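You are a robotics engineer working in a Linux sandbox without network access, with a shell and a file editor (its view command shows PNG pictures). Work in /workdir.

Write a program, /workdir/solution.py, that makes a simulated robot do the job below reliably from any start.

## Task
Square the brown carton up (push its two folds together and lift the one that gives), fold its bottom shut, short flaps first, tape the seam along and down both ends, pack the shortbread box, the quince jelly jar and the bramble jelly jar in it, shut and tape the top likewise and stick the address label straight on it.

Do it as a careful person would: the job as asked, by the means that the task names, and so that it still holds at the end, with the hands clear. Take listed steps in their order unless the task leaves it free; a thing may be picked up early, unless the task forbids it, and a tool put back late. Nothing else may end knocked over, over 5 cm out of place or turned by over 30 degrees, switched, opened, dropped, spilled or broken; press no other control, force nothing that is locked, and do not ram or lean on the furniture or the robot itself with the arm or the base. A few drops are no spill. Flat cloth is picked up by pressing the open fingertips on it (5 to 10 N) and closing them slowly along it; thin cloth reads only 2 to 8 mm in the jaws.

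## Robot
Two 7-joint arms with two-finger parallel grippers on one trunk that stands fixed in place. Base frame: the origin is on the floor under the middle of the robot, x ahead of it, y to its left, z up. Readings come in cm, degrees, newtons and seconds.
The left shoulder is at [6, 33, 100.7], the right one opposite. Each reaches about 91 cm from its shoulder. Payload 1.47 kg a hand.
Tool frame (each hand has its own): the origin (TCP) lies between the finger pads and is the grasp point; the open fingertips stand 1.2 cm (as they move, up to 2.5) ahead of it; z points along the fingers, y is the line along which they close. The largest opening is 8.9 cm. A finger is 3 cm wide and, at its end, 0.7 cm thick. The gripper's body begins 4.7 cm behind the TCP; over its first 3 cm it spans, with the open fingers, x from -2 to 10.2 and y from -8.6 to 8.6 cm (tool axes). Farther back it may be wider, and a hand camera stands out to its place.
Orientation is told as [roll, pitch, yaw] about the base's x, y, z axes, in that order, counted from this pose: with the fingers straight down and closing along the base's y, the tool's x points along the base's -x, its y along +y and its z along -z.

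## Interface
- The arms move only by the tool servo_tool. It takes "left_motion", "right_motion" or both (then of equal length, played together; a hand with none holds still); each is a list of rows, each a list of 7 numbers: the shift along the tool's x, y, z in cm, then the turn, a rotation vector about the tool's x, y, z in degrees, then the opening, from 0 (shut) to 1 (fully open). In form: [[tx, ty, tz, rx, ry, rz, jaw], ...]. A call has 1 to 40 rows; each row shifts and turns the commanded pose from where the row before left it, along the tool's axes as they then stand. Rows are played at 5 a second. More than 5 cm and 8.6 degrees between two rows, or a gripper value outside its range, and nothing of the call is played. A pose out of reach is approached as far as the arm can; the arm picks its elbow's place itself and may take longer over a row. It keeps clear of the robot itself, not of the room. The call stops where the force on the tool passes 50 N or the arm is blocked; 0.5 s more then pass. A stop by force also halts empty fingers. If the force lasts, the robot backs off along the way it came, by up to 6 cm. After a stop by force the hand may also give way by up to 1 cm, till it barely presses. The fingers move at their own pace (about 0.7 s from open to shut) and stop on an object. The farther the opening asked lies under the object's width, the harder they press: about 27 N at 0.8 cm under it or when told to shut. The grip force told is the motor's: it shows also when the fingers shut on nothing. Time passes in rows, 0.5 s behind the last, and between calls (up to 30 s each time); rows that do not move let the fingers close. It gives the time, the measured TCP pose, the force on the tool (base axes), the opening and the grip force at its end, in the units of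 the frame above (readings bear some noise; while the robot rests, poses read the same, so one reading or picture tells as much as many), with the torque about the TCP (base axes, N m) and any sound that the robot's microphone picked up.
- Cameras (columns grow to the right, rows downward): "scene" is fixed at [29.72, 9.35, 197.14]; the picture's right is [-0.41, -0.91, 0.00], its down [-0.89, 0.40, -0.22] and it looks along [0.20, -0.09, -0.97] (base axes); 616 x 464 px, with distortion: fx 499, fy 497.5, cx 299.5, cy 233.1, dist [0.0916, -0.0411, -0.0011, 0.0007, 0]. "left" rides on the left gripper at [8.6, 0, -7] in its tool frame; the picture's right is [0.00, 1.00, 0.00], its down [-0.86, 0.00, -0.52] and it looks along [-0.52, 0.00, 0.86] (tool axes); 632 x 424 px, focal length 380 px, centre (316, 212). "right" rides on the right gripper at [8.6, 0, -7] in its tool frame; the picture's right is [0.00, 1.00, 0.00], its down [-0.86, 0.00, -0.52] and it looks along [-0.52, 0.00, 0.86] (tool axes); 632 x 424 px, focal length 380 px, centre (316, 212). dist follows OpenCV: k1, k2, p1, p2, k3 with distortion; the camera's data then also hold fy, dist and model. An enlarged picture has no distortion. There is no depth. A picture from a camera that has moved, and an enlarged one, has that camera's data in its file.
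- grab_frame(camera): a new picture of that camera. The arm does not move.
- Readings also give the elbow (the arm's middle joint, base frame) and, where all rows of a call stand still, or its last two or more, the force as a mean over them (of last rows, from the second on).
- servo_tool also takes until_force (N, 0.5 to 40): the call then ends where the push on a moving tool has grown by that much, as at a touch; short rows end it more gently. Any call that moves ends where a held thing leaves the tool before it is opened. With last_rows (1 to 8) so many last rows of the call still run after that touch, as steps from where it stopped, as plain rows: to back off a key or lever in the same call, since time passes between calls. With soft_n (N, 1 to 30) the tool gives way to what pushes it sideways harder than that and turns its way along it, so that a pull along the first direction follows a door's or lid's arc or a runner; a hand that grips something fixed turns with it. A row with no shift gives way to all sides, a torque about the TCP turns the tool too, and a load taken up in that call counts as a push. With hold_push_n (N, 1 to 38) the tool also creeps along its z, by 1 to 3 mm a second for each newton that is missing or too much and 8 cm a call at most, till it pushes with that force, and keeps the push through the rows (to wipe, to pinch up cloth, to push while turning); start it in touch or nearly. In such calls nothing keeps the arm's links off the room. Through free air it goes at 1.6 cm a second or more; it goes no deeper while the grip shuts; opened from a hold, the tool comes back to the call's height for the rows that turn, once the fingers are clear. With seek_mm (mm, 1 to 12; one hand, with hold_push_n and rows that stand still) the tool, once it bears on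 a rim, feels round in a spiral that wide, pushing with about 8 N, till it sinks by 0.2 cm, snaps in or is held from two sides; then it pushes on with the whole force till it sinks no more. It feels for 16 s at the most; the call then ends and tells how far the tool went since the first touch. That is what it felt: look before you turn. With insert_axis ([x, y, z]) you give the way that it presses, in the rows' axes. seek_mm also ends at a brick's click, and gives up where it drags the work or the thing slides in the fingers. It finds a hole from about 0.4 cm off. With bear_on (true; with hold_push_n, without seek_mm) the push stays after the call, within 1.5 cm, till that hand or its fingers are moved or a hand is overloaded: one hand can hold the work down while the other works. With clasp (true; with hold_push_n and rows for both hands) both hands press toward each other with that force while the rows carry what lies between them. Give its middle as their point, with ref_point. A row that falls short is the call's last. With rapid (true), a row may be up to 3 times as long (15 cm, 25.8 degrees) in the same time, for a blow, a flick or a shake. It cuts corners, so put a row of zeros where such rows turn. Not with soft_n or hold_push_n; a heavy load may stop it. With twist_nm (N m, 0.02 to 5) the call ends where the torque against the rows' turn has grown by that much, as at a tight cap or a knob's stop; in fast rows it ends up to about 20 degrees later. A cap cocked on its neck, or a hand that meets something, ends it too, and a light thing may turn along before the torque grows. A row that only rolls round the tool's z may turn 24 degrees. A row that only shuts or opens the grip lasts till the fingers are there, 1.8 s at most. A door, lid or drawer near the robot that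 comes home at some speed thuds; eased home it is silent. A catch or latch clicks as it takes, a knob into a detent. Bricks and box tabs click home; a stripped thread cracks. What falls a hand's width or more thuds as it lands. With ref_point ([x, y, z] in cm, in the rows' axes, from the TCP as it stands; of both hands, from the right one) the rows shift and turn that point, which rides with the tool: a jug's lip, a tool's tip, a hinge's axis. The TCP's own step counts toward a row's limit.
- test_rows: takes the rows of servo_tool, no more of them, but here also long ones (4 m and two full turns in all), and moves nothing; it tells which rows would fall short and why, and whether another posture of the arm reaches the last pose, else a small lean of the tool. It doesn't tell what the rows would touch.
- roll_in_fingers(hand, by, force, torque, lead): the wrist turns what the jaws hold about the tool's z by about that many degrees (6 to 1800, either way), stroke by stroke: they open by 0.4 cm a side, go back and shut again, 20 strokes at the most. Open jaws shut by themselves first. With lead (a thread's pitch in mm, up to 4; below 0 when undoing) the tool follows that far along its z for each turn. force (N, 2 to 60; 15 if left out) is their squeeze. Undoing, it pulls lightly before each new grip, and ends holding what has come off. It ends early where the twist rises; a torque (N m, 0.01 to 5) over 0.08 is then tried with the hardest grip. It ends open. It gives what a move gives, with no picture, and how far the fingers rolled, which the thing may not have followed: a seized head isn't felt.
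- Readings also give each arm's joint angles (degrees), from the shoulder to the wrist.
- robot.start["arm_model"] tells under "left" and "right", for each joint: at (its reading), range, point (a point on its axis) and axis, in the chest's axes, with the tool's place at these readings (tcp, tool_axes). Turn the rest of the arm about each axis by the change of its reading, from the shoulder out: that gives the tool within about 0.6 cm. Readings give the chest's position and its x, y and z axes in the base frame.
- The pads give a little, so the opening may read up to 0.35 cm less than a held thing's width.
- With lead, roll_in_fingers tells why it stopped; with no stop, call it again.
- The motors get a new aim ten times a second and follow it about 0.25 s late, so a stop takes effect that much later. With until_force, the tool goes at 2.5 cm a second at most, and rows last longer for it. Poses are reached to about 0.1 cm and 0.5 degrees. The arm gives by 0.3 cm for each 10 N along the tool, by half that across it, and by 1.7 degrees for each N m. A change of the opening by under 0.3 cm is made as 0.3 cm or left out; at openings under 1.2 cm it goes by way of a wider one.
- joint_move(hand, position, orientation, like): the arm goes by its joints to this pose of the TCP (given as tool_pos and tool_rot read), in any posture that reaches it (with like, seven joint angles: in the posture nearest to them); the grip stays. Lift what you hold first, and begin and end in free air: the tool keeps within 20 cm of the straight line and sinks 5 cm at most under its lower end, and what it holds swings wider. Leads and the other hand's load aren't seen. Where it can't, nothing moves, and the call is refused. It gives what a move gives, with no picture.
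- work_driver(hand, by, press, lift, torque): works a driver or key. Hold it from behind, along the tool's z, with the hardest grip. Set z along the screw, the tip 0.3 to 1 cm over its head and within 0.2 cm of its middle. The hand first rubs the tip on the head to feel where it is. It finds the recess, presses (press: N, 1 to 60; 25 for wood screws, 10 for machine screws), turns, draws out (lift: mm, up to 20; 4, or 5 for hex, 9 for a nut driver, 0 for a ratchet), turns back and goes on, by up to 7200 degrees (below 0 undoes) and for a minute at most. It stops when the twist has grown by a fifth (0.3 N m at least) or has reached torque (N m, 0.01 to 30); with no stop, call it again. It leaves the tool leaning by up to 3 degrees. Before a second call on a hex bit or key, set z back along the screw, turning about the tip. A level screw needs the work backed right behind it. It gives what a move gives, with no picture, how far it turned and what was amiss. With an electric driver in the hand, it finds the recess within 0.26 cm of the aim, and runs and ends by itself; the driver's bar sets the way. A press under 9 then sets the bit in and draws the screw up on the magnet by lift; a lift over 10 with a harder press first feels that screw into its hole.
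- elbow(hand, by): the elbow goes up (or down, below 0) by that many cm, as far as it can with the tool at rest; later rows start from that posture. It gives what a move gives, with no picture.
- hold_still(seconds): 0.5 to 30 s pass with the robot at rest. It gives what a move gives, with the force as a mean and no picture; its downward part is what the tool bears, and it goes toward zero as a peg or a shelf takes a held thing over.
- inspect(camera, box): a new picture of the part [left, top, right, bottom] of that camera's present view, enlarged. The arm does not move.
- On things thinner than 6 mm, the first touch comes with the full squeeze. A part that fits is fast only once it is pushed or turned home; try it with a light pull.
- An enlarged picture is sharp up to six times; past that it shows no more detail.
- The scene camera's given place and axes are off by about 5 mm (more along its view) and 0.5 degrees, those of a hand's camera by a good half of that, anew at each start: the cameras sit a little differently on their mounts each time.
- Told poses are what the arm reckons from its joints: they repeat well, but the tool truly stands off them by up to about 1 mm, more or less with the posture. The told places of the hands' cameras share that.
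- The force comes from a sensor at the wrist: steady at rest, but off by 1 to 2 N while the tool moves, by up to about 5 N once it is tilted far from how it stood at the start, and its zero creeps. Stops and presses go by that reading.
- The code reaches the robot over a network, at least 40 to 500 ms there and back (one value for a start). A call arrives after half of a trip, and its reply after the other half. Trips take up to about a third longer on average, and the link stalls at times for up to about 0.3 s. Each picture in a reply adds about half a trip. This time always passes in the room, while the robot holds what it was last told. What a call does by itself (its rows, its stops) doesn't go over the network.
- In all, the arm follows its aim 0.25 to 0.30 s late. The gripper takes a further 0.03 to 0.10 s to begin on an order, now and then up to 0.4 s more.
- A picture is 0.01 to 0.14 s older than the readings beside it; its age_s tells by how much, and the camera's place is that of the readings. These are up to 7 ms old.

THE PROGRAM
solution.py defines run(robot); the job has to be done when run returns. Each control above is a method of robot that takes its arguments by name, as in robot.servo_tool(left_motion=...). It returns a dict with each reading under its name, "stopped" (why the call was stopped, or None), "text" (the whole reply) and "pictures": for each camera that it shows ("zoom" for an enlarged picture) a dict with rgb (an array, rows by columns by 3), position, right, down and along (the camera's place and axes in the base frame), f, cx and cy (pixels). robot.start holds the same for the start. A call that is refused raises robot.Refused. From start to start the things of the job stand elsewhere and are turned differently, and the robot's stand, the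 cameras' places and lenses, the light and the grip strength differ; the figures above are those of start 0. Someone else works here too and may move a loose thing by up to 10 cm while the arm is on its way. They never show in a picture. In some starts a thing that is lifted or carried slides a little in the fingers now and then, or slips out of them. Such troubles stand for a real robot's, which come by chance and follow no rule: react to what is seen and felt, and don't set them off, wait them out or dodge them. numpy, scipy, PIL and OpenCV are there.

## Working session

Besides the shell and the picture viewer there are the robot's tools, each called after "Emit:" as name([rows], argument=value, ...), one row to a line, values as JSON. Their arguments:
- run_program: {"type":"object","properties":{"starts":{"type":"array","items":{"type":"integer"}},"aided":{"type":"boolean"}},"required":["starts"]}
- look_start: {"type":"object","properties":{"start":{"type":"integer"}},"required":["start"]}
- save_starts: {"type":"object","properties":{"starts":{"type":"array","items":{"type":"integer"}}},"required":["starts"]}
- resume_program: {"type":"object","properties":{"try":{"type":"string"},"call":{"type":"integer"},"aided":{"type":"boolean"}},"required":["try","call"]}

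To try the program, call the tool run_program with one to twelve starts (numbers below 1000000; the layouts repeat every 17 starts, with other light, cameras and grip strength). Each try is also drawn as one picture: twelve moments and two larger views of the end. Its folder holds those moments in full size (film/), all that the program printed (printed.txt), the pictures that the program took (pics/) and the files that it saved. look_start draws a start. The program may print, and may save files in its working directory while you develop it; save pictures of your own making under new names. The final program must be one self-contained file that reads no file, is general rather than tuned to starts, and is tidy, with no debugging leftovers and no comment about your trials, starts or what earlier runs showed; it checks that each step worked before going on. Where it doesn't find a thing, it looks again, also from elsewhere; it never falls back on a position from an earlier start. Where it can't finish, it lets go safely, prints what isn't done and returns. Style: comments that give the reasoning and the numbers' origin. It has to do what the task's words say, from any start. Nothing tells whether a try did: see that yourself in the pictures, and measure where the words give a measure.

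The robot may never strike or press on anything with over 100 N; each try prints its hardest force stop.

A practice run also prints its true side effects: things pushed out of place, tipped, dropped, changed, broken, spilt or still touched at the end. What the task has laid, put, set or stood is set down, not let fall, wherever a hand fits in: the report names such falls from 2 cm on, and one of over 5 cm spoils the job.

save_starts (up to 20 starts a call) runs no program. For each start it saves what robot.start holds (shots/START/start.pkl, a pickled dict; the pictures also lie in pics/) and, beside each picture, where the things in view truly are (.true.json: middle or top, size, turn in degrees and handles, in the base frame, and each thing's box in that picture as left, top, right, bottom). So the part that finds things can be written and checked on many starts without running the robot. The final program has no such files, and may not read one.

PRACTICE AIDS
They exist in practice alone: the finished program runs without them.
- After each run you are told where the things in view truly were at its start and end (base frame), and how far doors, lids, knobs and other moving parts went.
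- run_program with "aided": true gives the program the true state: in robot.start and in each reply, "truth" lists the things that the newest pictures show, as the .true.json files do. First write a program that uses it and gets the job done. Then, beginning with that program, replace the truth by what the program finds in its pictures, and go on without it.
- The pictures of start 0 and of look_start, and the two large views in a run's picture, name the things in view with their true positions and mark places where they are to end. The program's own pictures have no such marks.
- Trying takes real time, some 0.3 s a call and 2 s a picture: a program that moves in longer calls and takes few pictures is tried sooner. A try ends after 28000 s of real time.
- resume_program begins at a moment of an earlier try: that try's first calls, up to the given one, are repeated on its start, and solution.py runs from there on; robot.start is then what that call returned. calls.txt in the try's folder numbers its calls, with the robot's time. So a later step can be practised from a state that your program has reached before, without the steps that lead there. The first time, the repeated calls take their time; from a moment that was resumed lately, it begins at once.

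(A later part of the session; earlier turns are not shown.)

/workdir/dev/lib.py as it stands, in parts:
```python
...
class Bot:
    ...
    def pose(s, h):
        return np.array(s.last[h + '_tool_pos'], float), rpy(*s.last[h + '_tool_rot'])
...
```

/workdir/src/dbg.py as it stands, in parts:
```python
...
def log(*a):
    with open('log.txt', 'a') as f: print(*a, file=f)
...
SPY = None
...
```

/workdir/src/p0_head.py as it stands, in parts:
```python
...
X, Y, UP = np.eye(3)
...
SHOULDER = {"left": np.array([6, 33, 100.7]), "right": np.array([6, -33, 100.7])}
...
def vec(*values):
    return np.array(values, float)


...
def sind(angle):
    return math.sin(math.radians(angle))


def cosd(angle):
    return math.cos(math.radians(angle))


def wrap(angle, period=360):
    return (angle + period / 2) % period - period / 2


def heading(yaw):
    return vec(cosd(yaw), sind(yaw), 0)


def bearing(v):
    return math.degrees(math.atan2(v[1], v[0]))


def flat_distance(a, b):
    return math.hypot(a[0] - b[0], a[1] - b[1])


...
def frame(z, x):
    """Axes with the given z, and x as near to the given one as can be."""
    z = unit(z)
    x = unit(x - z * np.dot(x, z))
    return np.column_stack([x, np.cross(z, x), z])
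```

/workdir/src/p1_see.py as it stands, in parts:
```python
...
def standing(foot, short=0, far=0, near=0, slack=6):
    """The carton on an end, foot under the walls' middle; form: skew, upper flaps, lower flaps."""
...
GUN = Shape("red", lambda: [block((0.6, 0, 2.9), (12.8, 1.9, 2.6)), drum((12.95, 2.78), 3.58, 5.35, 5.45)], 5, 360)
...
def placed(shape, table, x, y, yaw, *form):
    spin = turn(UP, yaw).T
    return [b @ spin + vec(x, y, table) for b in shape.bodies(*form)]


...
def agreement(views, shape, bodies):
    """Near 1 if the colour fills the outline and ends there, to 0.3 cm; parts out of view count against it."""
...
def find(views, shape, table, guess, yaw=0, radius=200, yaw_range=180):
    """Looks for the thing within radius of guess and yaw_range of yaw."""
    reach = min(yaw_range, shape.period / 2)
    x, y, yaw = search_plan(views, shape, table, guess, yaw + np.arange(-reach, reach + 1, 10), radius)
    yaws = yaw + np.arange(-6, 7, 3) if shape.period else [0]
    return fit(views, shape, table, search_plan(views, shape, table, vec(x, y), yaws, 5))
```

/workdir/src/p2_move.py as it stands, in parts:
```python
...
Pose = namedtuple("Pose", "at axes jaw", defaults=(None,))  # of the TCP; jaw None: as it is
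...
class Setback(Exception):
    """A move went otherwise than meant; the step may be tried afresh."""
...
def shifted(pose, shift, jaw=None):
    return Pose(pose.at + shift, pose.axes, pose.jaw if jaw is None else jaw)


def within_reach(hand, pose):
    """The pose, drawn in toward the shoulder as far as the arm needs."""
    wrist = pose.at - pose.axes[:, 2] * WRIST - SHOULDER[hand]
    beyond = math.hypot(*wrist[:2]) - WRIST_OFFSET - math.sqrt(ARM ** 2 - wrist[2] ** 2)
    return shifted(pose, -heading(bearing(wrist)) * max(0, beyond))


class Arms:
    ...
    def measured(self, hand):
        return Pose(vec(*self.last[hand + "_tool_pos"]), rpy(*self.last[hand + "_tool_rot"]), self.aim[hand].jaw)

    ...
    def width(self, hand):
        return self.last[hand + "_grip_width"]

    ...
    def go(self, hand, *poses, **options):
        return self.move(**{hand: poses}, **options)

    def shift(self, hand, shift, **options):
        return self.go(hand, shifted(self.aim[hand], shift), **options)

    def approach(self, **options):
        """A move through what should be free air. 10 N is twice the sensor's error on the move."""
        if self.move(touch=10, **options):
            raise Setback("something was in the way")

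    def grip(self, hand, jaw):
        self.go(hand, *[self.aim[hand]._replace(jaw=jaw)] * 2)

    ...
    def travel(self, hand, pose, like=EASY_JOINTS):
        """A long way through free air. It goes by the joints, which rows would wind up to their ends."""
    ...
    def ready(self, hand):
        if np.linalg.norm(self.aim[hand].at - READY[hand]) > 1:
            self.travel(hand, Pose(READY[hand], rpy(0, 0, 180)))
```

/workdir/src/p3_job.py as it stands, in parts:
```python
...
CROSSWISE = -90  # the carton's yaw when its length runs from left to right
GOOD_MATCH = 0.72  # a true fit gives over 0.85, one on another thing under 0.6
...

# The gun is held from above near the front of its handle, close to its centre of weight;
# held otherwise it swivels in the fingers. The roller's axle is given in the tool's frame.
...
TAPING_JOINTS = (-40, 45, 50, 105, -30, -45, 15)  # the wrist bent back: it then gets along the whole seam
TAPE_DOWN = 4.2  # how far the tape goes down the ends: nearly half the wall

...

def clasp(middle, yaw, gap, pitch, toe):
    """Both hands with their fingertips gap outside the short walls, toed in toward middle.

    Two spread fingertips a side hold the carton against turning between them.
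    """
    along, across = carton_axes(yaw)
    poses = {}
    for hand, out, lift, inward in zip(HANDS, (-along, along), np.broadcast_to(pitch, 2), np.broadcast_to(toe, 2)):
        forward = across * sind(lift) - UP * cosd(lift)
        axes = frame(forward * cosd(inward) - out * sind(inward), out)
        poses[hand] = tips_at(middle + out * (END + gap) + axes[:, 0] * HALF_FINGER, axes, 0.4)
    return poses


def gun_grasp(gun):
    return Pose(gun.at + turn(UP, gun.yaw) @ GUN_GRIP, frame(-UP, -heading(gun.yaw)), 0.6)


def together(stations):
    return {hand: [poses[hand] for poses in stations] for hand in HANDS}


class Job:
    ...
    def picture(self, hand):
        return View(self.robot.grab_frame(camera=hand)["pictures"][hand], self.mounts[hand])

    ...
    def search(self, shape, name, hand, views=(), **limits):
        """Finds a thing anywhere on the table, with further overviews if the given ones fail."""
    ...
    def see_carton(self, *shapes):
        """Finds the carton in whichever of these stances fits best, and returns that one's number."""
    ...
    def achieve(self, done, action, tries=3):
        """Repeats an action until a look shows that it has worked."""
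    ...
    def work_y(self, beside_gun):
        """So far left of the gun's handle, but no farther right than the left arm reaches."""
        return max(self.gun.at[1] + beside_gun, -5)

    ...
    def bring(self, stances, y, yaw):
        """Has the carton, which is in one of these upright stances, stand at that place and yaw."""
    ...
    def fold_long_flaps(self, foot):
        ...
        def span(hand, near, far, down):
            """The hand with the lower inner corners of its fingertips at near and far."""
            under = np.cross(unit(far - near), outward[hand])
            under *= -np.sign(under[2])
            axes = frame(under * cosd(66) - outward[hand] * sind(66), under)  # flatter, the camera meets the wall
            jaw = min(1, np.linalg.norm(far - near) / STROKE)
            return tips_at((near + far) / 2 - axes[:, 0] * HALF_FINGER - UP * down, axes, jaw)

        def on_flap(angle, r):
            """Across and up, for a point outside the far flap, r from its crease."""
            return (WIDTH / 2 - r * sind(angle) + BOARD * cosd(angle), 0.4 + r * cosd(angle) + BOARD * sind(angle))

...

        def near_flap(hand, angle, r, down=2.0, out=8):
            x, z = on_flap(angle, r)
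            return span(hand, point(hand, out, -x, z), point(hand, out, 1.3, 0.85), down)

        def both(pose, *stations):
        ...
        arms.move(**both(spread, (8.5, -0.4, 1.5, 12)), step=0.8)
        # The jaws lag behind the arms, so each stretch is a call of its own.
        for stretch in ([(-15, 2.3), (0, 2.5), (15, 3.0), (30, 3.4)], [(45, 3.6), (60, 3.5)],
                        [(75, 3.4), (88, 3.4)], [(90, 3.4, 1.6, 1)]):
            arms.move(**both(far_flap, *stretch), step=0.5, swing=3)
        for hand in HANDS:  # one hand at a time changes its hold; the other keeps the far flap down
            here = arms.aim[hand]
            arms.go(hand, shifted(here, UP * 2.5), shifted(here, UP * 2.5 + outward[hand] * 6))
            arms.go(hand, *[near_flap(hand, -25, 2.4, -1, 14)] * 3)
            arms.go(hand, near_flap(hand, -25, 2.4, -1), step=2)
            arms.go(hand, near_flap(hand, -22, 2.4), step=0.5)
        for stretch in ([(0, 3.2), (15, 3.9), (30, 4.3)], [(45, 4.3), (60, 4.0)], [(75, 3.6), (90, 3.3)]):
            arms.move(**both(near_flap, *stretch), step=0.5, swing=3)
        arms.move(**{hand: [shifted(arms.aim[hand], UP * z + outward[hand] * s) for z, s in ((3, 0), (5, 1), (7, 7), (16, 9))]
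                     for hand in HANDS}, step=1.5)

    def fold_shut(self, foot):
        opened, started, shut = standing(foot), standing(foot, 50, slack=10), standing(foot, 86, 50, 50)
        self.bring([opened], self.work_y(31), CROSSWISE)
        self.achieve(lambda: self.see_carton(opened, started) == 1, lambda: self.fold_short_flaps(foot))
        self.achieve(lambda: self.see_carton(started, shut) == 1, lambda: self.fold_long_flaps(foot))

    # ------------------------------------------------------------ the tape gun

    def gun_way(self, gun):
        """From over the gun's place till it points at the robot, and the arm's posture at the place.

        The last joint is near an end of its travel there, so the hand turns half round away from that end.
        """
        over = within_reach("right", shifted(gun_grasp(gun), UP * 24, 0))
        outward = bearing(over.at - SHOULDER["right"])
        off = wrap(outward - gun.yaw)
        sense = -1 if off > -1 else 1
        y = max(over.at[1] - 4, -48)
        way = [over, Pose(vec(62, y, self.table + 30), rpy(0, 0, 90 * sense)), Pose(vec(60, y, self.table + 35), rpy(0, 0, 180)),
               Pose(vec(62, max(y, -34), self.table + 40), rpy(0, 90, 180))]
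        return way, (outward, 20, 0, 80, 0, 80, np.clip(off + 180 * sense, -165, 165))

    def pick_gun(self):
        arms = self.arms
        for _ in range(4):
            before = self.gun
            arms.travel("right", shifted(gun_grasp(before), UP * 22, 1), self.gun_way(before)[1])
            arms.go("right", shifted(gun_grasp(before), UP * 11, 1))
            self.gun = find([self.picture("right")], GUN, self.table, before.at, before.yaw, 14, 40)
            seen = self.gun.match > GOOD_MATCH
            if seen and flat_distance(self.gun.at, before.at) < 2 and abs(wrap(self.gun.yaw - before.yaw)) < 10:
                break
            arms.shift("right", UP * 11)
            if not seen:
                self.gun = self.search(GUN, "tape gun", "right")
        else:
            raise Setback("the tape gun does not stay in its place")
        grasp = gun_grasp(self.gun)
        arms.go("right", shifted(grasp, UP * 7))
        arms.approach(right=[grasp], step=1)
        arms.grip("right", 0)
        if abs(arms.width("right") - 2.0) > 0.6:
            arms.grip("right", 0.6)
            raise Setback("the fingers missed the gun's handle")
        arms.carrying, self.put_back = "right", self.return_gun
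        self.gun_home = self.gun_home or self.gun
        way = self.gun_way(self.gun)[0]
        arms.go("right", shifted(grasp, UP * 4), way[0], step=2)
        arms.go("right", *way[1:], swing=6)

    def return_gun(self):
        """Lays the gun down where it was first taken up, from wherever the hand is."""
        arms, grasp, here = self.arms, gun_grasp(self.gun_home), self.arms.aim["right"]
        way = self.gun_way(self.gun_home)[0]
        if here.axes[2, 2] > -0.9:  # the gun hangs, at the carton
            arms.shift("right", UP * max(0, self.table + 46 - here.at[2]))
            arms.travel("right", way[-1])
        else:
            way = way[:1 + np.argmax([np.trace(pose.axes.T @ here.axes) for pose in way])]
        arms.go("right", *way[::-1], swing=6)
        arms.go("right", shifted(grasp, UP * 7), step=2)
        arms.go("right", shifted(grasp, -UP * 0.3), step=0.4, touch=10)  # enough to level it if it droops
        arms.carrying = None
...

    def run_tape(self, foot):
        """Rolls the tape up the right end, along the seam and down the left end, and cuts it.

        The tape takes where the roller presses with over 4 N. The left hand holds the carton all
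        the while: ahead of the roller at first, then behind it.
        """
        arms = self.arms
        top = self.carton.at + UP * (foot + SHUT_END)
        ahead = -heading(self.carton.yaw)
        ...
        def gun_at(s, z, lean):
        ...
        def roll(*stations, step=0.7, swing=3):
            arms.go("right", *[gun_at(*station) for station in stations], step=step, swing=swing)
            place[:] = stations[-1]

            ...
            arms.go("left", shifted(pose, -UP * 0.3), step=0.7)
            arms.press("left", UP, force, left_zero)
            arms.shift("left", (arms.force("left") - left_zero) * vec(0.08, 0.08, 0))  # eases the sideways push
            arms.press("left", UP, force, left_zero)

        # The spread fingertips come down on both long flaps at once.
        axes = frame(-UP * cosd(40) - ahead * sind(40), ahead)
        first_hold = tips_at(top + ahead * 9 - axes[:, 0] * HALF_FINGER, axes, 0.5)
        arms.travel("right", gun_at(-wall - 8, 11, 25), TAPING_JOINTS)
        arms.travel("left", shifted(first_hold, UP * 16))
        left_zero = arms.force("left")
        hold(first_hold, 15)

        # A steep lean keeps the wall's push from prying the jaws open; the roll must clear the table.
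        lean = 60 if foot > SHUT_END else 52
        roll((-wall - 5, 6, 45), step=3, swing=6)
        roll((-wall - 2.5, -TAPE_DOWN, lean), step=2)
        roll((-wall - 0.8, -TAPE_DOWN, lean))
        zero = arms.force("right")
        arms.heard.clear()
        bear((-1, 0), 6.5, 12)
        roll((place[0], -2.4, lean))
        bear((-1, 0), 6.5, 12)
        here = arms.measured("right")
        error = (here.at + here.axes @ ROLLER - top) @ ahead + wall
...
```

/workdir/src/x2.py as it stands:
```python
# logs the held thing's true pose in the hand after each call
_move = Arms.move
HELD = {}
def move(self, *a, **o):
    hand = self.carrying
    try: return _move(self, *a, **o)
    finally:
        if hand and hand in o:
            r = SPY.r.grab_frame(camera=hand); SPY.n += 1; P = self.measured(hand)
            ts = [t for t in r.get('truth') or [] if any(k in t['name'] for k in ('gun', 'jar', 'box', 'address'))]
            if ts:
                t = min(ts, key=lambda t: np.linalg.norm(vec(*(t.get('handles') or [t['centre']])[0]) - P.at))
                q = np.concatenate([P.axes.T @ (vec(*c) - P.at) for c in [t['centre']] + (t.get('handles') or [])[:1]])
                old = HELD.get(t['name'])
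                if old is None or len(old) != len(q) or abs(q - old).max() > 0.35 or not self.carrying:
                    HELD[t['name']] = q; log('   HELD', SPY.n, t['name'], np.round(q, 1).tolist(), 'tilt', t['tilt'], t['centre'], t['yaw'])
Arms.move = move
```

View /workdir/tmp/m.png

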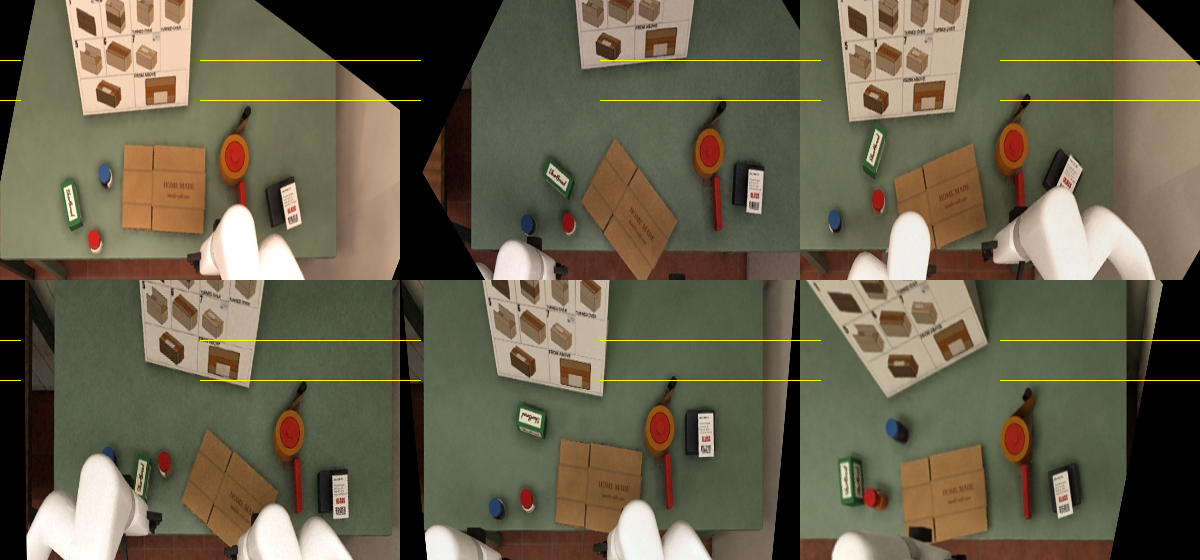

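```bash
cd /workdir && python - <<'EOF'
p='src/p3_job.py'; s=open(p).read()
def rep(a,b,n=1):
    global s
    assert s.count(a)>=1, a
    s=s.replace(a,b) if n==0 else s.replace(a,b,n)
def between(a,b,new):
    global s
    i=s.index(a); j=s.index(b,i); s=s[:i]+new+s[j:]
between("# The gun is held from above","TAPE_DOWN =",'''# The gun is held from above near the front of its handle, as close to its centre of weight as
# the fingers get. The lower edge of its nose and the roller's axle are given in the tool's frame.
GUN_LENGTH = 24.5  # from the middle of the handle to the nose
NOSE, ROLLER, ROLLER_RADIUS = vec(-21.7, 0, 3.1), vec(-20.5, -3.17, 0.2), 1.2
''')
between("def gun_grasp(gun):","def together(",'''def on_nose(nose, yaw, pitch):
    """The right hand's pose with the gun's nose there, pointing along yaw and down by pitch."""
    axes = frame(-UP * cosd(pitch) - heading(yaw) * sind(pitch), UP * sind(pitch) - heading(yaw) * cosd(pitch))
    return Pose(nose - axes @ NOSE, axes, 0.6)


def gun_way(gun):
    """The right hand's poses from the lying gun till it hangs nose down, and its joints at the first.

    Held level, the gun's weight swivels it in the fingers. So it is stood up on its nose
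    first, then turned half round, which unwinds the last joint, and raised.
    """
    nose = gun.at + heading(gun.yaw) * GUN_LENGTH
    way = [on_nose(nose, gun.yaw, 0)]
    way += [within_reach("right", on_nose(nose + UP * 0.3, gun.yaw, pitch)) for pitch in (2, 10, 20, 30, 40, 48)]
    nose = way[-1].at + way[-1].axes @ NOSE
    outward = bearing(nose - SHOULDER["right"])
    spin = wrap(outward - gun.yaw - 179) - 1  # where both ways are as long, the arm has more room to the right
    stations = [(4, gun.yaw + spin * s, 50) for s in np.linspace(0, 1, 7)] + [(7, outward + 180, 70), (10, outward + 180, 90)]
    way += [within_reach("right", on_nose(nose + UP * up, yaw, pitch)) for up, yaw, pitch in stations]
    return way, (outward, 20, 0, 80, 0, 80, np.clip(spin, -165, 165))


''')
between("    def gun_way(self, gun):","    def run_tape(self, foot):",'''    def pick_gun(self):
        arms = self.arms
        for _ in range(4):
            before = self.gun
            way, joints = gun_way(before)
            arms.travel("right", shifted(way[0], UP * 20 + way[0].axes[:, 0] * 4, 1), joints)
            self.gun = find([self.picture("right")], GUN, self.table, before.at, before.yaw, 14, 40)
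            if self.gun.match < GOOD_MATCH:
                self.gun = self.search(GUN, "tape gun", "right")
            elif flat_distance(self.gun.at, before.at) < 2 and abs(wrap(self.gun.yaw - before.yaw)) < 10:
                break
        else:
            raise Setback("the tape gun does not stay in its place")
        way = gun_way(self.gun)[0]
        arms.go("right", shifted(way[0], UP * 7))
        arms.approach(right=way[:1], step=1)
        arms.grip("right", 0)
        if abs(arms.width("right") - 2.0) > 0.6:
            arms.grip("right", 0.6)
            raise Setback("the fingers missed the gun's handle")
        arms.carrying, self.put_back = "right", self.return_gun
        self.gun_home = self.gun_home or self.gun
        gripped = self.handle_area()
        arms.go("right", *way[1:], step=2, swing=5)
        if abs(self.handle_area() / gripped - 1) > 0.5:
            raise Setback("the tape gun has slid in the fingers")

    def handle_area(self):
        """How large the held gun's handle looks: 1.3 percent more for each degree that it swivels."""
        return self.picture("right").masks["red"][:200].sum()

    def return_gun(self):
        """Lays the gun down where it was first taken up, from wherever the hand is."""
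        arms, here = self.arms, self.arms.aim["right"]
        way = gun_way(self.gun_home)[0]
        if flat_distance(here.at, way[-1].at) > 15 and here.axes[2, 2] > -0.5:  # it is at the carton
            high = max(here.at[2], self.table + 42)
            arms.go("right", *[pose._replace(at=vec(*pose.at[:2], high)) for pose in (here, way[-1])], swing=6)
        else:
            way = way[:1 + np.argmax([np.trace(pose.axes.T @ here.axes) for pose in way])]
        arms.go("right", *way[:0:-1], step=2, swing=5)
        arms.go("right", shifted(way[0], -UP * 0.5), step=0.3, touch=5)
        arms.carrying = None
        arms.grip("right", 0.6)
        arms.shift("right", UP * 22)
        arms.ready("right")
        self.gun = self.gun_home

''')
rep('''        arms.travel("right", gun_at(-wall - 8, 11, 25), TAPING_JOINTS)
''','')
rep('''        roll((-wall - 5, 6, 45), step=3, swing=6)
''','''        roll((-wall - 6, 0, 35), step=3, swing=6)
''')
# flaps
between("    def fold_shut(self, foot):","    # ------------------------------------------------------------ the tape gun",'''    def flaps_in(self, foot):
        """Whether the near, right, far and left flap are folded in, by the outline that agrees best."""
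        self.see_carton(*flap_stances(foot))
        seen = self.carton

        def match(flap, angle):
            form = seen.form.copy()
            form[flap] = angle
            return agreement(self.views, standing(foot), placed(standing(foot), self.table, *seen.at[:2], seen.yaw, *form))
        return [max((-10, 0, 10, 35, 50, 70, 90), key=lambda angle: match(flap, angle)) > 30 for flap in (1, 2, 3, 4)]

    def fold_shut(self, foot):
        def in_place(fold):
            self.bring(flap_stances(foot), self.work_y(31), CROSSWISE)
            fold(foot)
        self.achieve(lambda: all(self.flaps_in(foot)[1::2]), lambda: in_place(self.fold_short_flaps))
        self.achieve(lambda: all(self.flaps_in(foot)), lambda: in_place(self.fold_long_flaps))

''')
rep('''def clasp(middle''','''def flap_stances(foot):
    """The upright carton from open to shut. A flap springs back by nearly half of its fold."""
    return [standing(foot, *flaps) for flaps in ((0, 0, 0), (50, 0, 0), (86, 50, 0), (86, 50, 50))]


def clasp(middle''')
rep('''        def near_flap(hand, angle, r, down=2.0, out=8):
            x, z = on_flap(angle, r)
            return span(hand, point(hand, out, -x, z), point(hand, out, 1.3, 0.85), down)
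''','''        def near_flap(hand, angle, r, down=2.0, out=8, room=0):
            x, z = on_flap(angle, r)
            return span(hand, point(hand, out, -x - room, z), point(hand, out, 1.3 - room, 0.85), down)
''')
rep('''            arms.go(hand, *[near_flap(hand, -25, 2.4, -1, 14)] * 3)
            arms.go(hand, near_flap(hand, -25, 2.4, -1), step=2)
            arms.go(hand, near_flap(hand, -22, 2.4), step=0.5)
''','''            arms.go(hand, *[near_flap(hand, -25, 2.4, -1, 14, 1.5)] * 3)
            arms.go(hand, near_flap(hand, -25, 2.4, -1, 8, 1.5), step=2)
            arms.go(hand, near_flap(hand, -25, 2.4, -0.5), near_flap(hand, -22, 2.4), step=0.5)
''')
open(p,'w').write(s)
EOF
cat >> src/dbg.py <<'EOF'
_ha = Job.handle_area
def ha(self):
    a = _ha(self); P = self.arms.measured('right'); t = SPY.T.get('red tape gun')
    log('   HANDLE', a, t and np.concatenate([P.axes.T @ (vec(*c) - P.at) for c in (t['centre'], t['handles'][0])]).round(1).tolist()); return a
Job.handle_area = ha
EOF
src/mk from=068:2:3 x2.py last=3
```

```text
068_start2 call 155
```

```bash
cd /workdir; wc -l src/*.py; cat src/mk
```

```text
   86 src/dbg.py
   80 src/p0_head.py
  297 src/p1_see.py
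  193 src/p2_move.py
  969 src/p3_job.py
    8 src/x1.py
   17 src/x2.py
   35 src/x3.py
 1685 total
#!/usr/bin/env python3
"""mk [final] | mk [last=N] [from=RUNDIR:N] [extra.py]"""
import sys, os, glob, py_compile
os.chdir('/workdir/src')
s = ''.join(open(f).read() for f in sorted(glob.glob('p[0-9]_*.py')))
if 'final' not in sys.argv:
    cfg = ''; extra = ''
    for a in sys.argv[1:]:
        if a.startswith('last='): cfg += f'LAST = {a[5:]}\n'
        elif a.startswith('from='):
            *d, n = a[5:].split(':'); d = glob.glob('/workdir/runs/' + ('_start'.join(d) if len(d) > 1 else d[0] + '*'))[0]; st = open(f'{d}/state{n}.txt').read()
            cfg += f'FIRST = {n}\nSTATE = {st}\n'; print(os.path.basename(d), 'call', eval(st)[1])
        else: extra += open(a).read()
    s += open('dbg.py').read().replace('#CONFIG\n', cfg) + extra
open('/workdir/solution.py', 'w').write(s); py_compile.compile('/workdir/solution.py', doraise=True)
```

```bash
cd /workdir; cat src/p0_head.py src/p2_move.py
```

```text
"""Makes up the flat carton, packs it, tapes it and labels it.

Lengths are in cm, angles in degrees and forces in newtons, in the base frame.
The file has four parts: geometry, seeing, moving, and the steps of the job.
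"""
import contextlib
import math
import re
from collections import namedtuple

import cv2
import numpy as np
from scipy.spatial.transform import Rotation

# ---------------------------------------------------------------- geometry

X, Y, UP = np.eye(3)
HANDS = ("left", "right")
SHOULDER = {"left": np.array([6, 33, 100.7]), "right": np.array([6, -33, 100.7])}
FINGERS_DOWN = np.diag([-1.0, 1.0, -1.0])  # the tool's axes at roll, pitch and yaw 0

# The carton, measured on it. Its creases lie in the board's inner face.
LENGTH, WIDTH, BOARD, FLAP = 21.0, 12.0, 0.35, 6.1
LONG_WALL, SHORT_WALL = 9.1, 8.4  # the short flaps are creased one board lower at each end
OPEN_END = LONG_WALL / 2 + FLAP  # from the walls' middle to the rim of open flaps
SHUT_END = LONG_WALL / 2 + BOARD  # and to the outside of shut ones
SIDE = WIDTH / 2 + BOARD
END = LENGTH / 2 + BOARD


class Failed(Exception):
    """A step did not work and cannot be made good."""


def vec(*values):
    return np.array(values, float)


def unit(v):
    return np.asarray(v, float) / np.linalg.norm(v)


def sind(angle):
    return math.sin(math.radians(angle))


def cosd(angle):
    return math.cos(math.radians(angle))


def wrap(angle, period=360):
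    return (angle + period / 2) % period - period / 2


def heading(yaw):
    return vec(cosd(yaw), sind(yaw), 0)


def bearing(v):
    return math.degrees(math.atan2(v[1], v[0]))


def flat_distance(a, b):
    return math.hypot(a[0] - b[0], a[1] - b[1])


def turn(axis, angle):
    return cv2.Rodrigues(unit(axis) * math.radians(angle))[0]


def rpy(roll, pitch, yaw):
    return Rotation.from_euler("xyz", [roll, pitch, yaw], degrees=True).as_matrix() @ FINGERS_DOWN


def frame(z, x):
    """Axes with the given z, and x as near to the given one as can be."""
    z = unit(z)
    x = unit(x - z * np.dot(x, z))
    return np.column_stack([x, np.cross(z, x), z])


# ---------------------------------------------------------------- moving

Pose = namedtuple("Pose", "at axes jaw", defaults=(None,))  # of the TCP; jaw None: as it is
STROKE = 8.88  # the jaws' full opening
HALF_FINGER = 1.5
MOST_ROWS = 40  # in one call
CAMERA_AT = vec(8.6, 0, -7)  # in the tool's frame, with the picture's right, down and depth
CAMERA_AXES = np.array([[0, 1, 0], [-0.856, 0, -0.517], [-0.517, 0, 0.856]])
READY = {"left": vec(55, 31, 106), "right": vec(55, -31, 106)}  # 10 cm above the tallest carton
EASY_JOINTS = (0, 10, 0, 100, 0, 70, 0)  # elbow up and every joint far from its ends
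# From the arm's model: upper arm and forearm (65) less a margin, and the wrist's middle,
# which lies behind the TCP and beside the tool's axis.
ARM, WRIST, WRIST_OFFSET = 63.0, 24.7, 7.6


class Setback(Exception):
    """A move went otherwise than meant; the step may be tried afresh."""


class Dropped(Setback):
    """The held thing has left the fingers."""


def tips_at(point, axes, jaw):
    """The pose that has the middle between the fingertips at point.

    The fingers swing on links of 5.5 cm, so they reach farther the more they close.
    """
    ahead = math.sqrt(5.5 ** 2 - (jaw * STROKE / 2 - 0.9) ** 2) - 2.98
    return Pose(point - axes[:, 2] * ahead, axes, jaw)


def camera_at(eye, target, up=X):
    """The pose, with open fingers, from which the hand's camera looks from eye at target."""
    along = unit(target - eye)
    right = unit(np.cross(along, up))
    axes = np.column_stack([right, np.cross(along, right), along]) @ CAMERA_AXES
    axes = Rotation.from_matrix(axes).as_matrix()
    return Pose(eye - axes @ CAMERA_AT, axes, 1)


def shifted(pose, shift, jaw=None):
    return Pose(pose.at + shift, pose.axes, pose.jaw if jaw is None else jaw)


def within_reach(hand, pose):
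    """The pose, drawn in toward the shoulder as far as the arm needs."""
    wrist = pose.at - pose.axes[:, 2] * WRIST - SHOULDER[hand]
    beyond = math.hypot(*wrist[:2]) - WRIST_OFFSET - math.sqrt(ARM ** 2 - wrist[2] ** 2)
    return shifted(pose, -heading(bearing(wrist)) * max(0, beyond))


class Arms:
    """Moves the hands through poses in the base frame and keeps track of where they are told to be.

    That is not where they are: the arms give like springs, and a push is made by aiming
    into the thing.
    """

    def __init__(self, robot):
        self.robot = robot
        self.last = robot.start
        self.aim = {hand: Pose(None, None, 1) for hand in HANDS}
        self.carrying = None  # the hand that holds a thing; no move changes its grip
        self.heard = []
        self.settle()

    def measured(self, hand):
        return Pose(vec(*self.last[hand + "_tool_pos"]), rpy(*self.last[hand + "_tool_rot"]), self.aim[hand].jaw)

    def force(self, hand):
        return vec(*self.last[hand + "_ft_force"])

    def width(self, hand):
        return self.last[hand + "_grip_width"]

    def settle(self, hands=HANDS):
        """Takes the measured pose for the aim, as the robot does after a stop."""
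        for hand in hands:
            self.aim[hand] = self.measured(hand)

    def note(self, reply):
        """Takes in a move's reply, and returns why it was stopped, if it was."""
        self.last = reply
        self.heard += re.findall(r"rip|snap|thud", " ".join(re.findall(r"heard: (.*)", reply["text"])))
        hand = self.carrying
        if hand and re.search(rf"\({hand} hand\): the held thing left|^(?!.*hand\)).*held thing left", reply["stopped"] or ""):
            self.carrying = None
            self.settle()
            raise Dropped(f"the {hand} hand lost what it held")
        return reply["stopped"]

    def interpolate(self, paths, step, swing):
        """One pose a row for each hand; the hands pass their n-th waypoints together."""
        trails = {hand: [self.aim[hand]] for hand in paths}
        for k in range(max(map(len, paths.values()))):
            legs = {}
            for hand, path in paths.items():
                here, there = trails[hand][-1], path[min(k, len(path) - 1)]
                legs[hand] = (here, there.at - here.at, Rotation.from_matrix(here.axes.T @ there.axes).as_rotvec(),
                              here.jaw if there.jaw is None or hand == self.carrying else there.jaw)
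            count = max(1, *(math.ceil(max(np.linalg.norm(shift) / step, np.degrees(np.linalg.norm(spin)) / swing))
                             for _, shift, spin, _ in legs.values()))
            for hand, (here, shift, spin, jaw) in legs.items():
                trails[hand] += [Pose(here.at + shift * s, here.axes @ cv2.Rodrigues(spin * s)[0], jaw)
                                 for s in np.arange(1, count + 1) / count]
        return {hand: trail[1:] for hand, trail in trails.items()}

    def rows(self, hand, trail):
        rows = []
        for here, there in zip([self.aim[hand]] + trail, trail):
            spin = Rotation.from_matrix(here.axes.T @ there.axes).as_rotvec(degrees=True)
            rows.append([float(v) for v in (*here.axes.T @ (there.at - here.at), *spin, min(1, max(0, there.jaw)))])
        return rows

    def move(self, step=4.0, swing=8.0, touch=None, **paths):
        """Plays lists of poses (left=, right=), at most step cm and swing degrees a row.

        With touch, it ends where the push has grown by that much, and returns whether it did.
        """
        trails, shortfalls = self.interpolate(paths, step, swing), 0
        while trails:
            motions = {hand + "_motion": self.rows(hand, trail[:MOST_ROWS]) for hand, trail in trails.items()}
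            before = dict(self.aim)
            stop = self.note(self.robot.servo_tool(**motions, **({"until_force": touch} if touch else {})))
            text = self.last["text"]
            row = re.search(r"(?:stopped in|as far as the arm can:) row (\d+)", text)
            done = min(int(row[1]) if row else MOST_ROWS, *map(len, trails.values()))
            self.aim.update({hand: trail[done - 1] for hand, trail in trails.items()})
            short = re.findall(r"(left|right) hand out of reach", text)
            self.settle(HANDS if stop else short)
            shortfalls += bool(short)
            if "as was asked" in text:
                return True
            if stop and "left the tool" not in text:
                raise Setback(f"the arm was stopped: {stop}")
            if "leant on" in text or shortfalls > 2:
                raise Setback("the arm met something or fell short")
            rest = {hand: trail[done:] for hand, trail in trails.items() if trail[done:]}
            if stop:
                # Card that only passed between the fingers counts as held too. Go on, and
                # give a resting hand back the push that the stop took from it.
                rest = {hand: trails[hand][done - 1:] if hand in trails else [before[hand]] for hand in HANDS}
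            trails = rest and self.interpolate(rest, step * 1.05, swing * 1.05)
        return False

    def go(self, hand, *poses, **options):
        return self.move(**{hand: poses}, **options)

    def shift(self, hand, shift, **options):
        return self.go(hand, shifted(self.aim[hand], shift), **options)

    def approach(self, **options):
        """A move through what should be free air. 10 N is twice the sensor's error on the move."""
        if self.move(touch=10, **options):
            raise Setback("something was in the way")

    def grip(self, hand, jaw):
        self.go(hand, *[self.aim[hand]._replace(jaw=jaw)] * 2)

    def press(self, hand, normal, force, zero, stiffness=15, limit=2.5):
        """Creeps against a face until it pushes back with that force; at most limit cm."""
        gone = 0
        for _ in range(14):
            missing = force - (self.force(hand) - zero) @ normal
            if abs(missing) < max(1, 0.12 * force):
                break
            creep = float(np.clip(missing / stiffness, -0.5, 0.5))
            gone += creep
            if gone > limit:
                raise Setback("what was to be pressed gave way")
            self.shift(hand, -normal * creep)
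        return gone

    def travel(self, hand, pose, like=EASY_JOINTS):
        """A long way through free air. It goes by the joints, which rows would wind up to their ends."""
        pose = within_reach(hand, pose)
        angles = Rotation.from_matrix(pose.axes @ FINGERS_DOWN).as_euler("xyz", degrees=True)
        try:
            stop = self.note(self.robot.joint_move(hand=hand, position=pose.at.tolist(), orientation=angles.tolist(),
                                                   like=[float(q) for q in like]))
        except self.robot.Refused as refusal:
            raise Setback(f"the {hand} arm finds no way: {refusal}") from None
        self.settle(HANDS if stop else [hand])
        if stop:
            raise Setback(f"the arm was stopped: {stop}")
        if pose.jaw not in (None, self.aim[hand].jaw):
            self.grip(hand, pose.jaw)

    def ready(self, hand):
        if np.linalg.norm(self.aim[hand].at - READY[hand]) > 1:
            self.travel(hand, Pose(READY[hand], rpy(0, 0, 180)))
```

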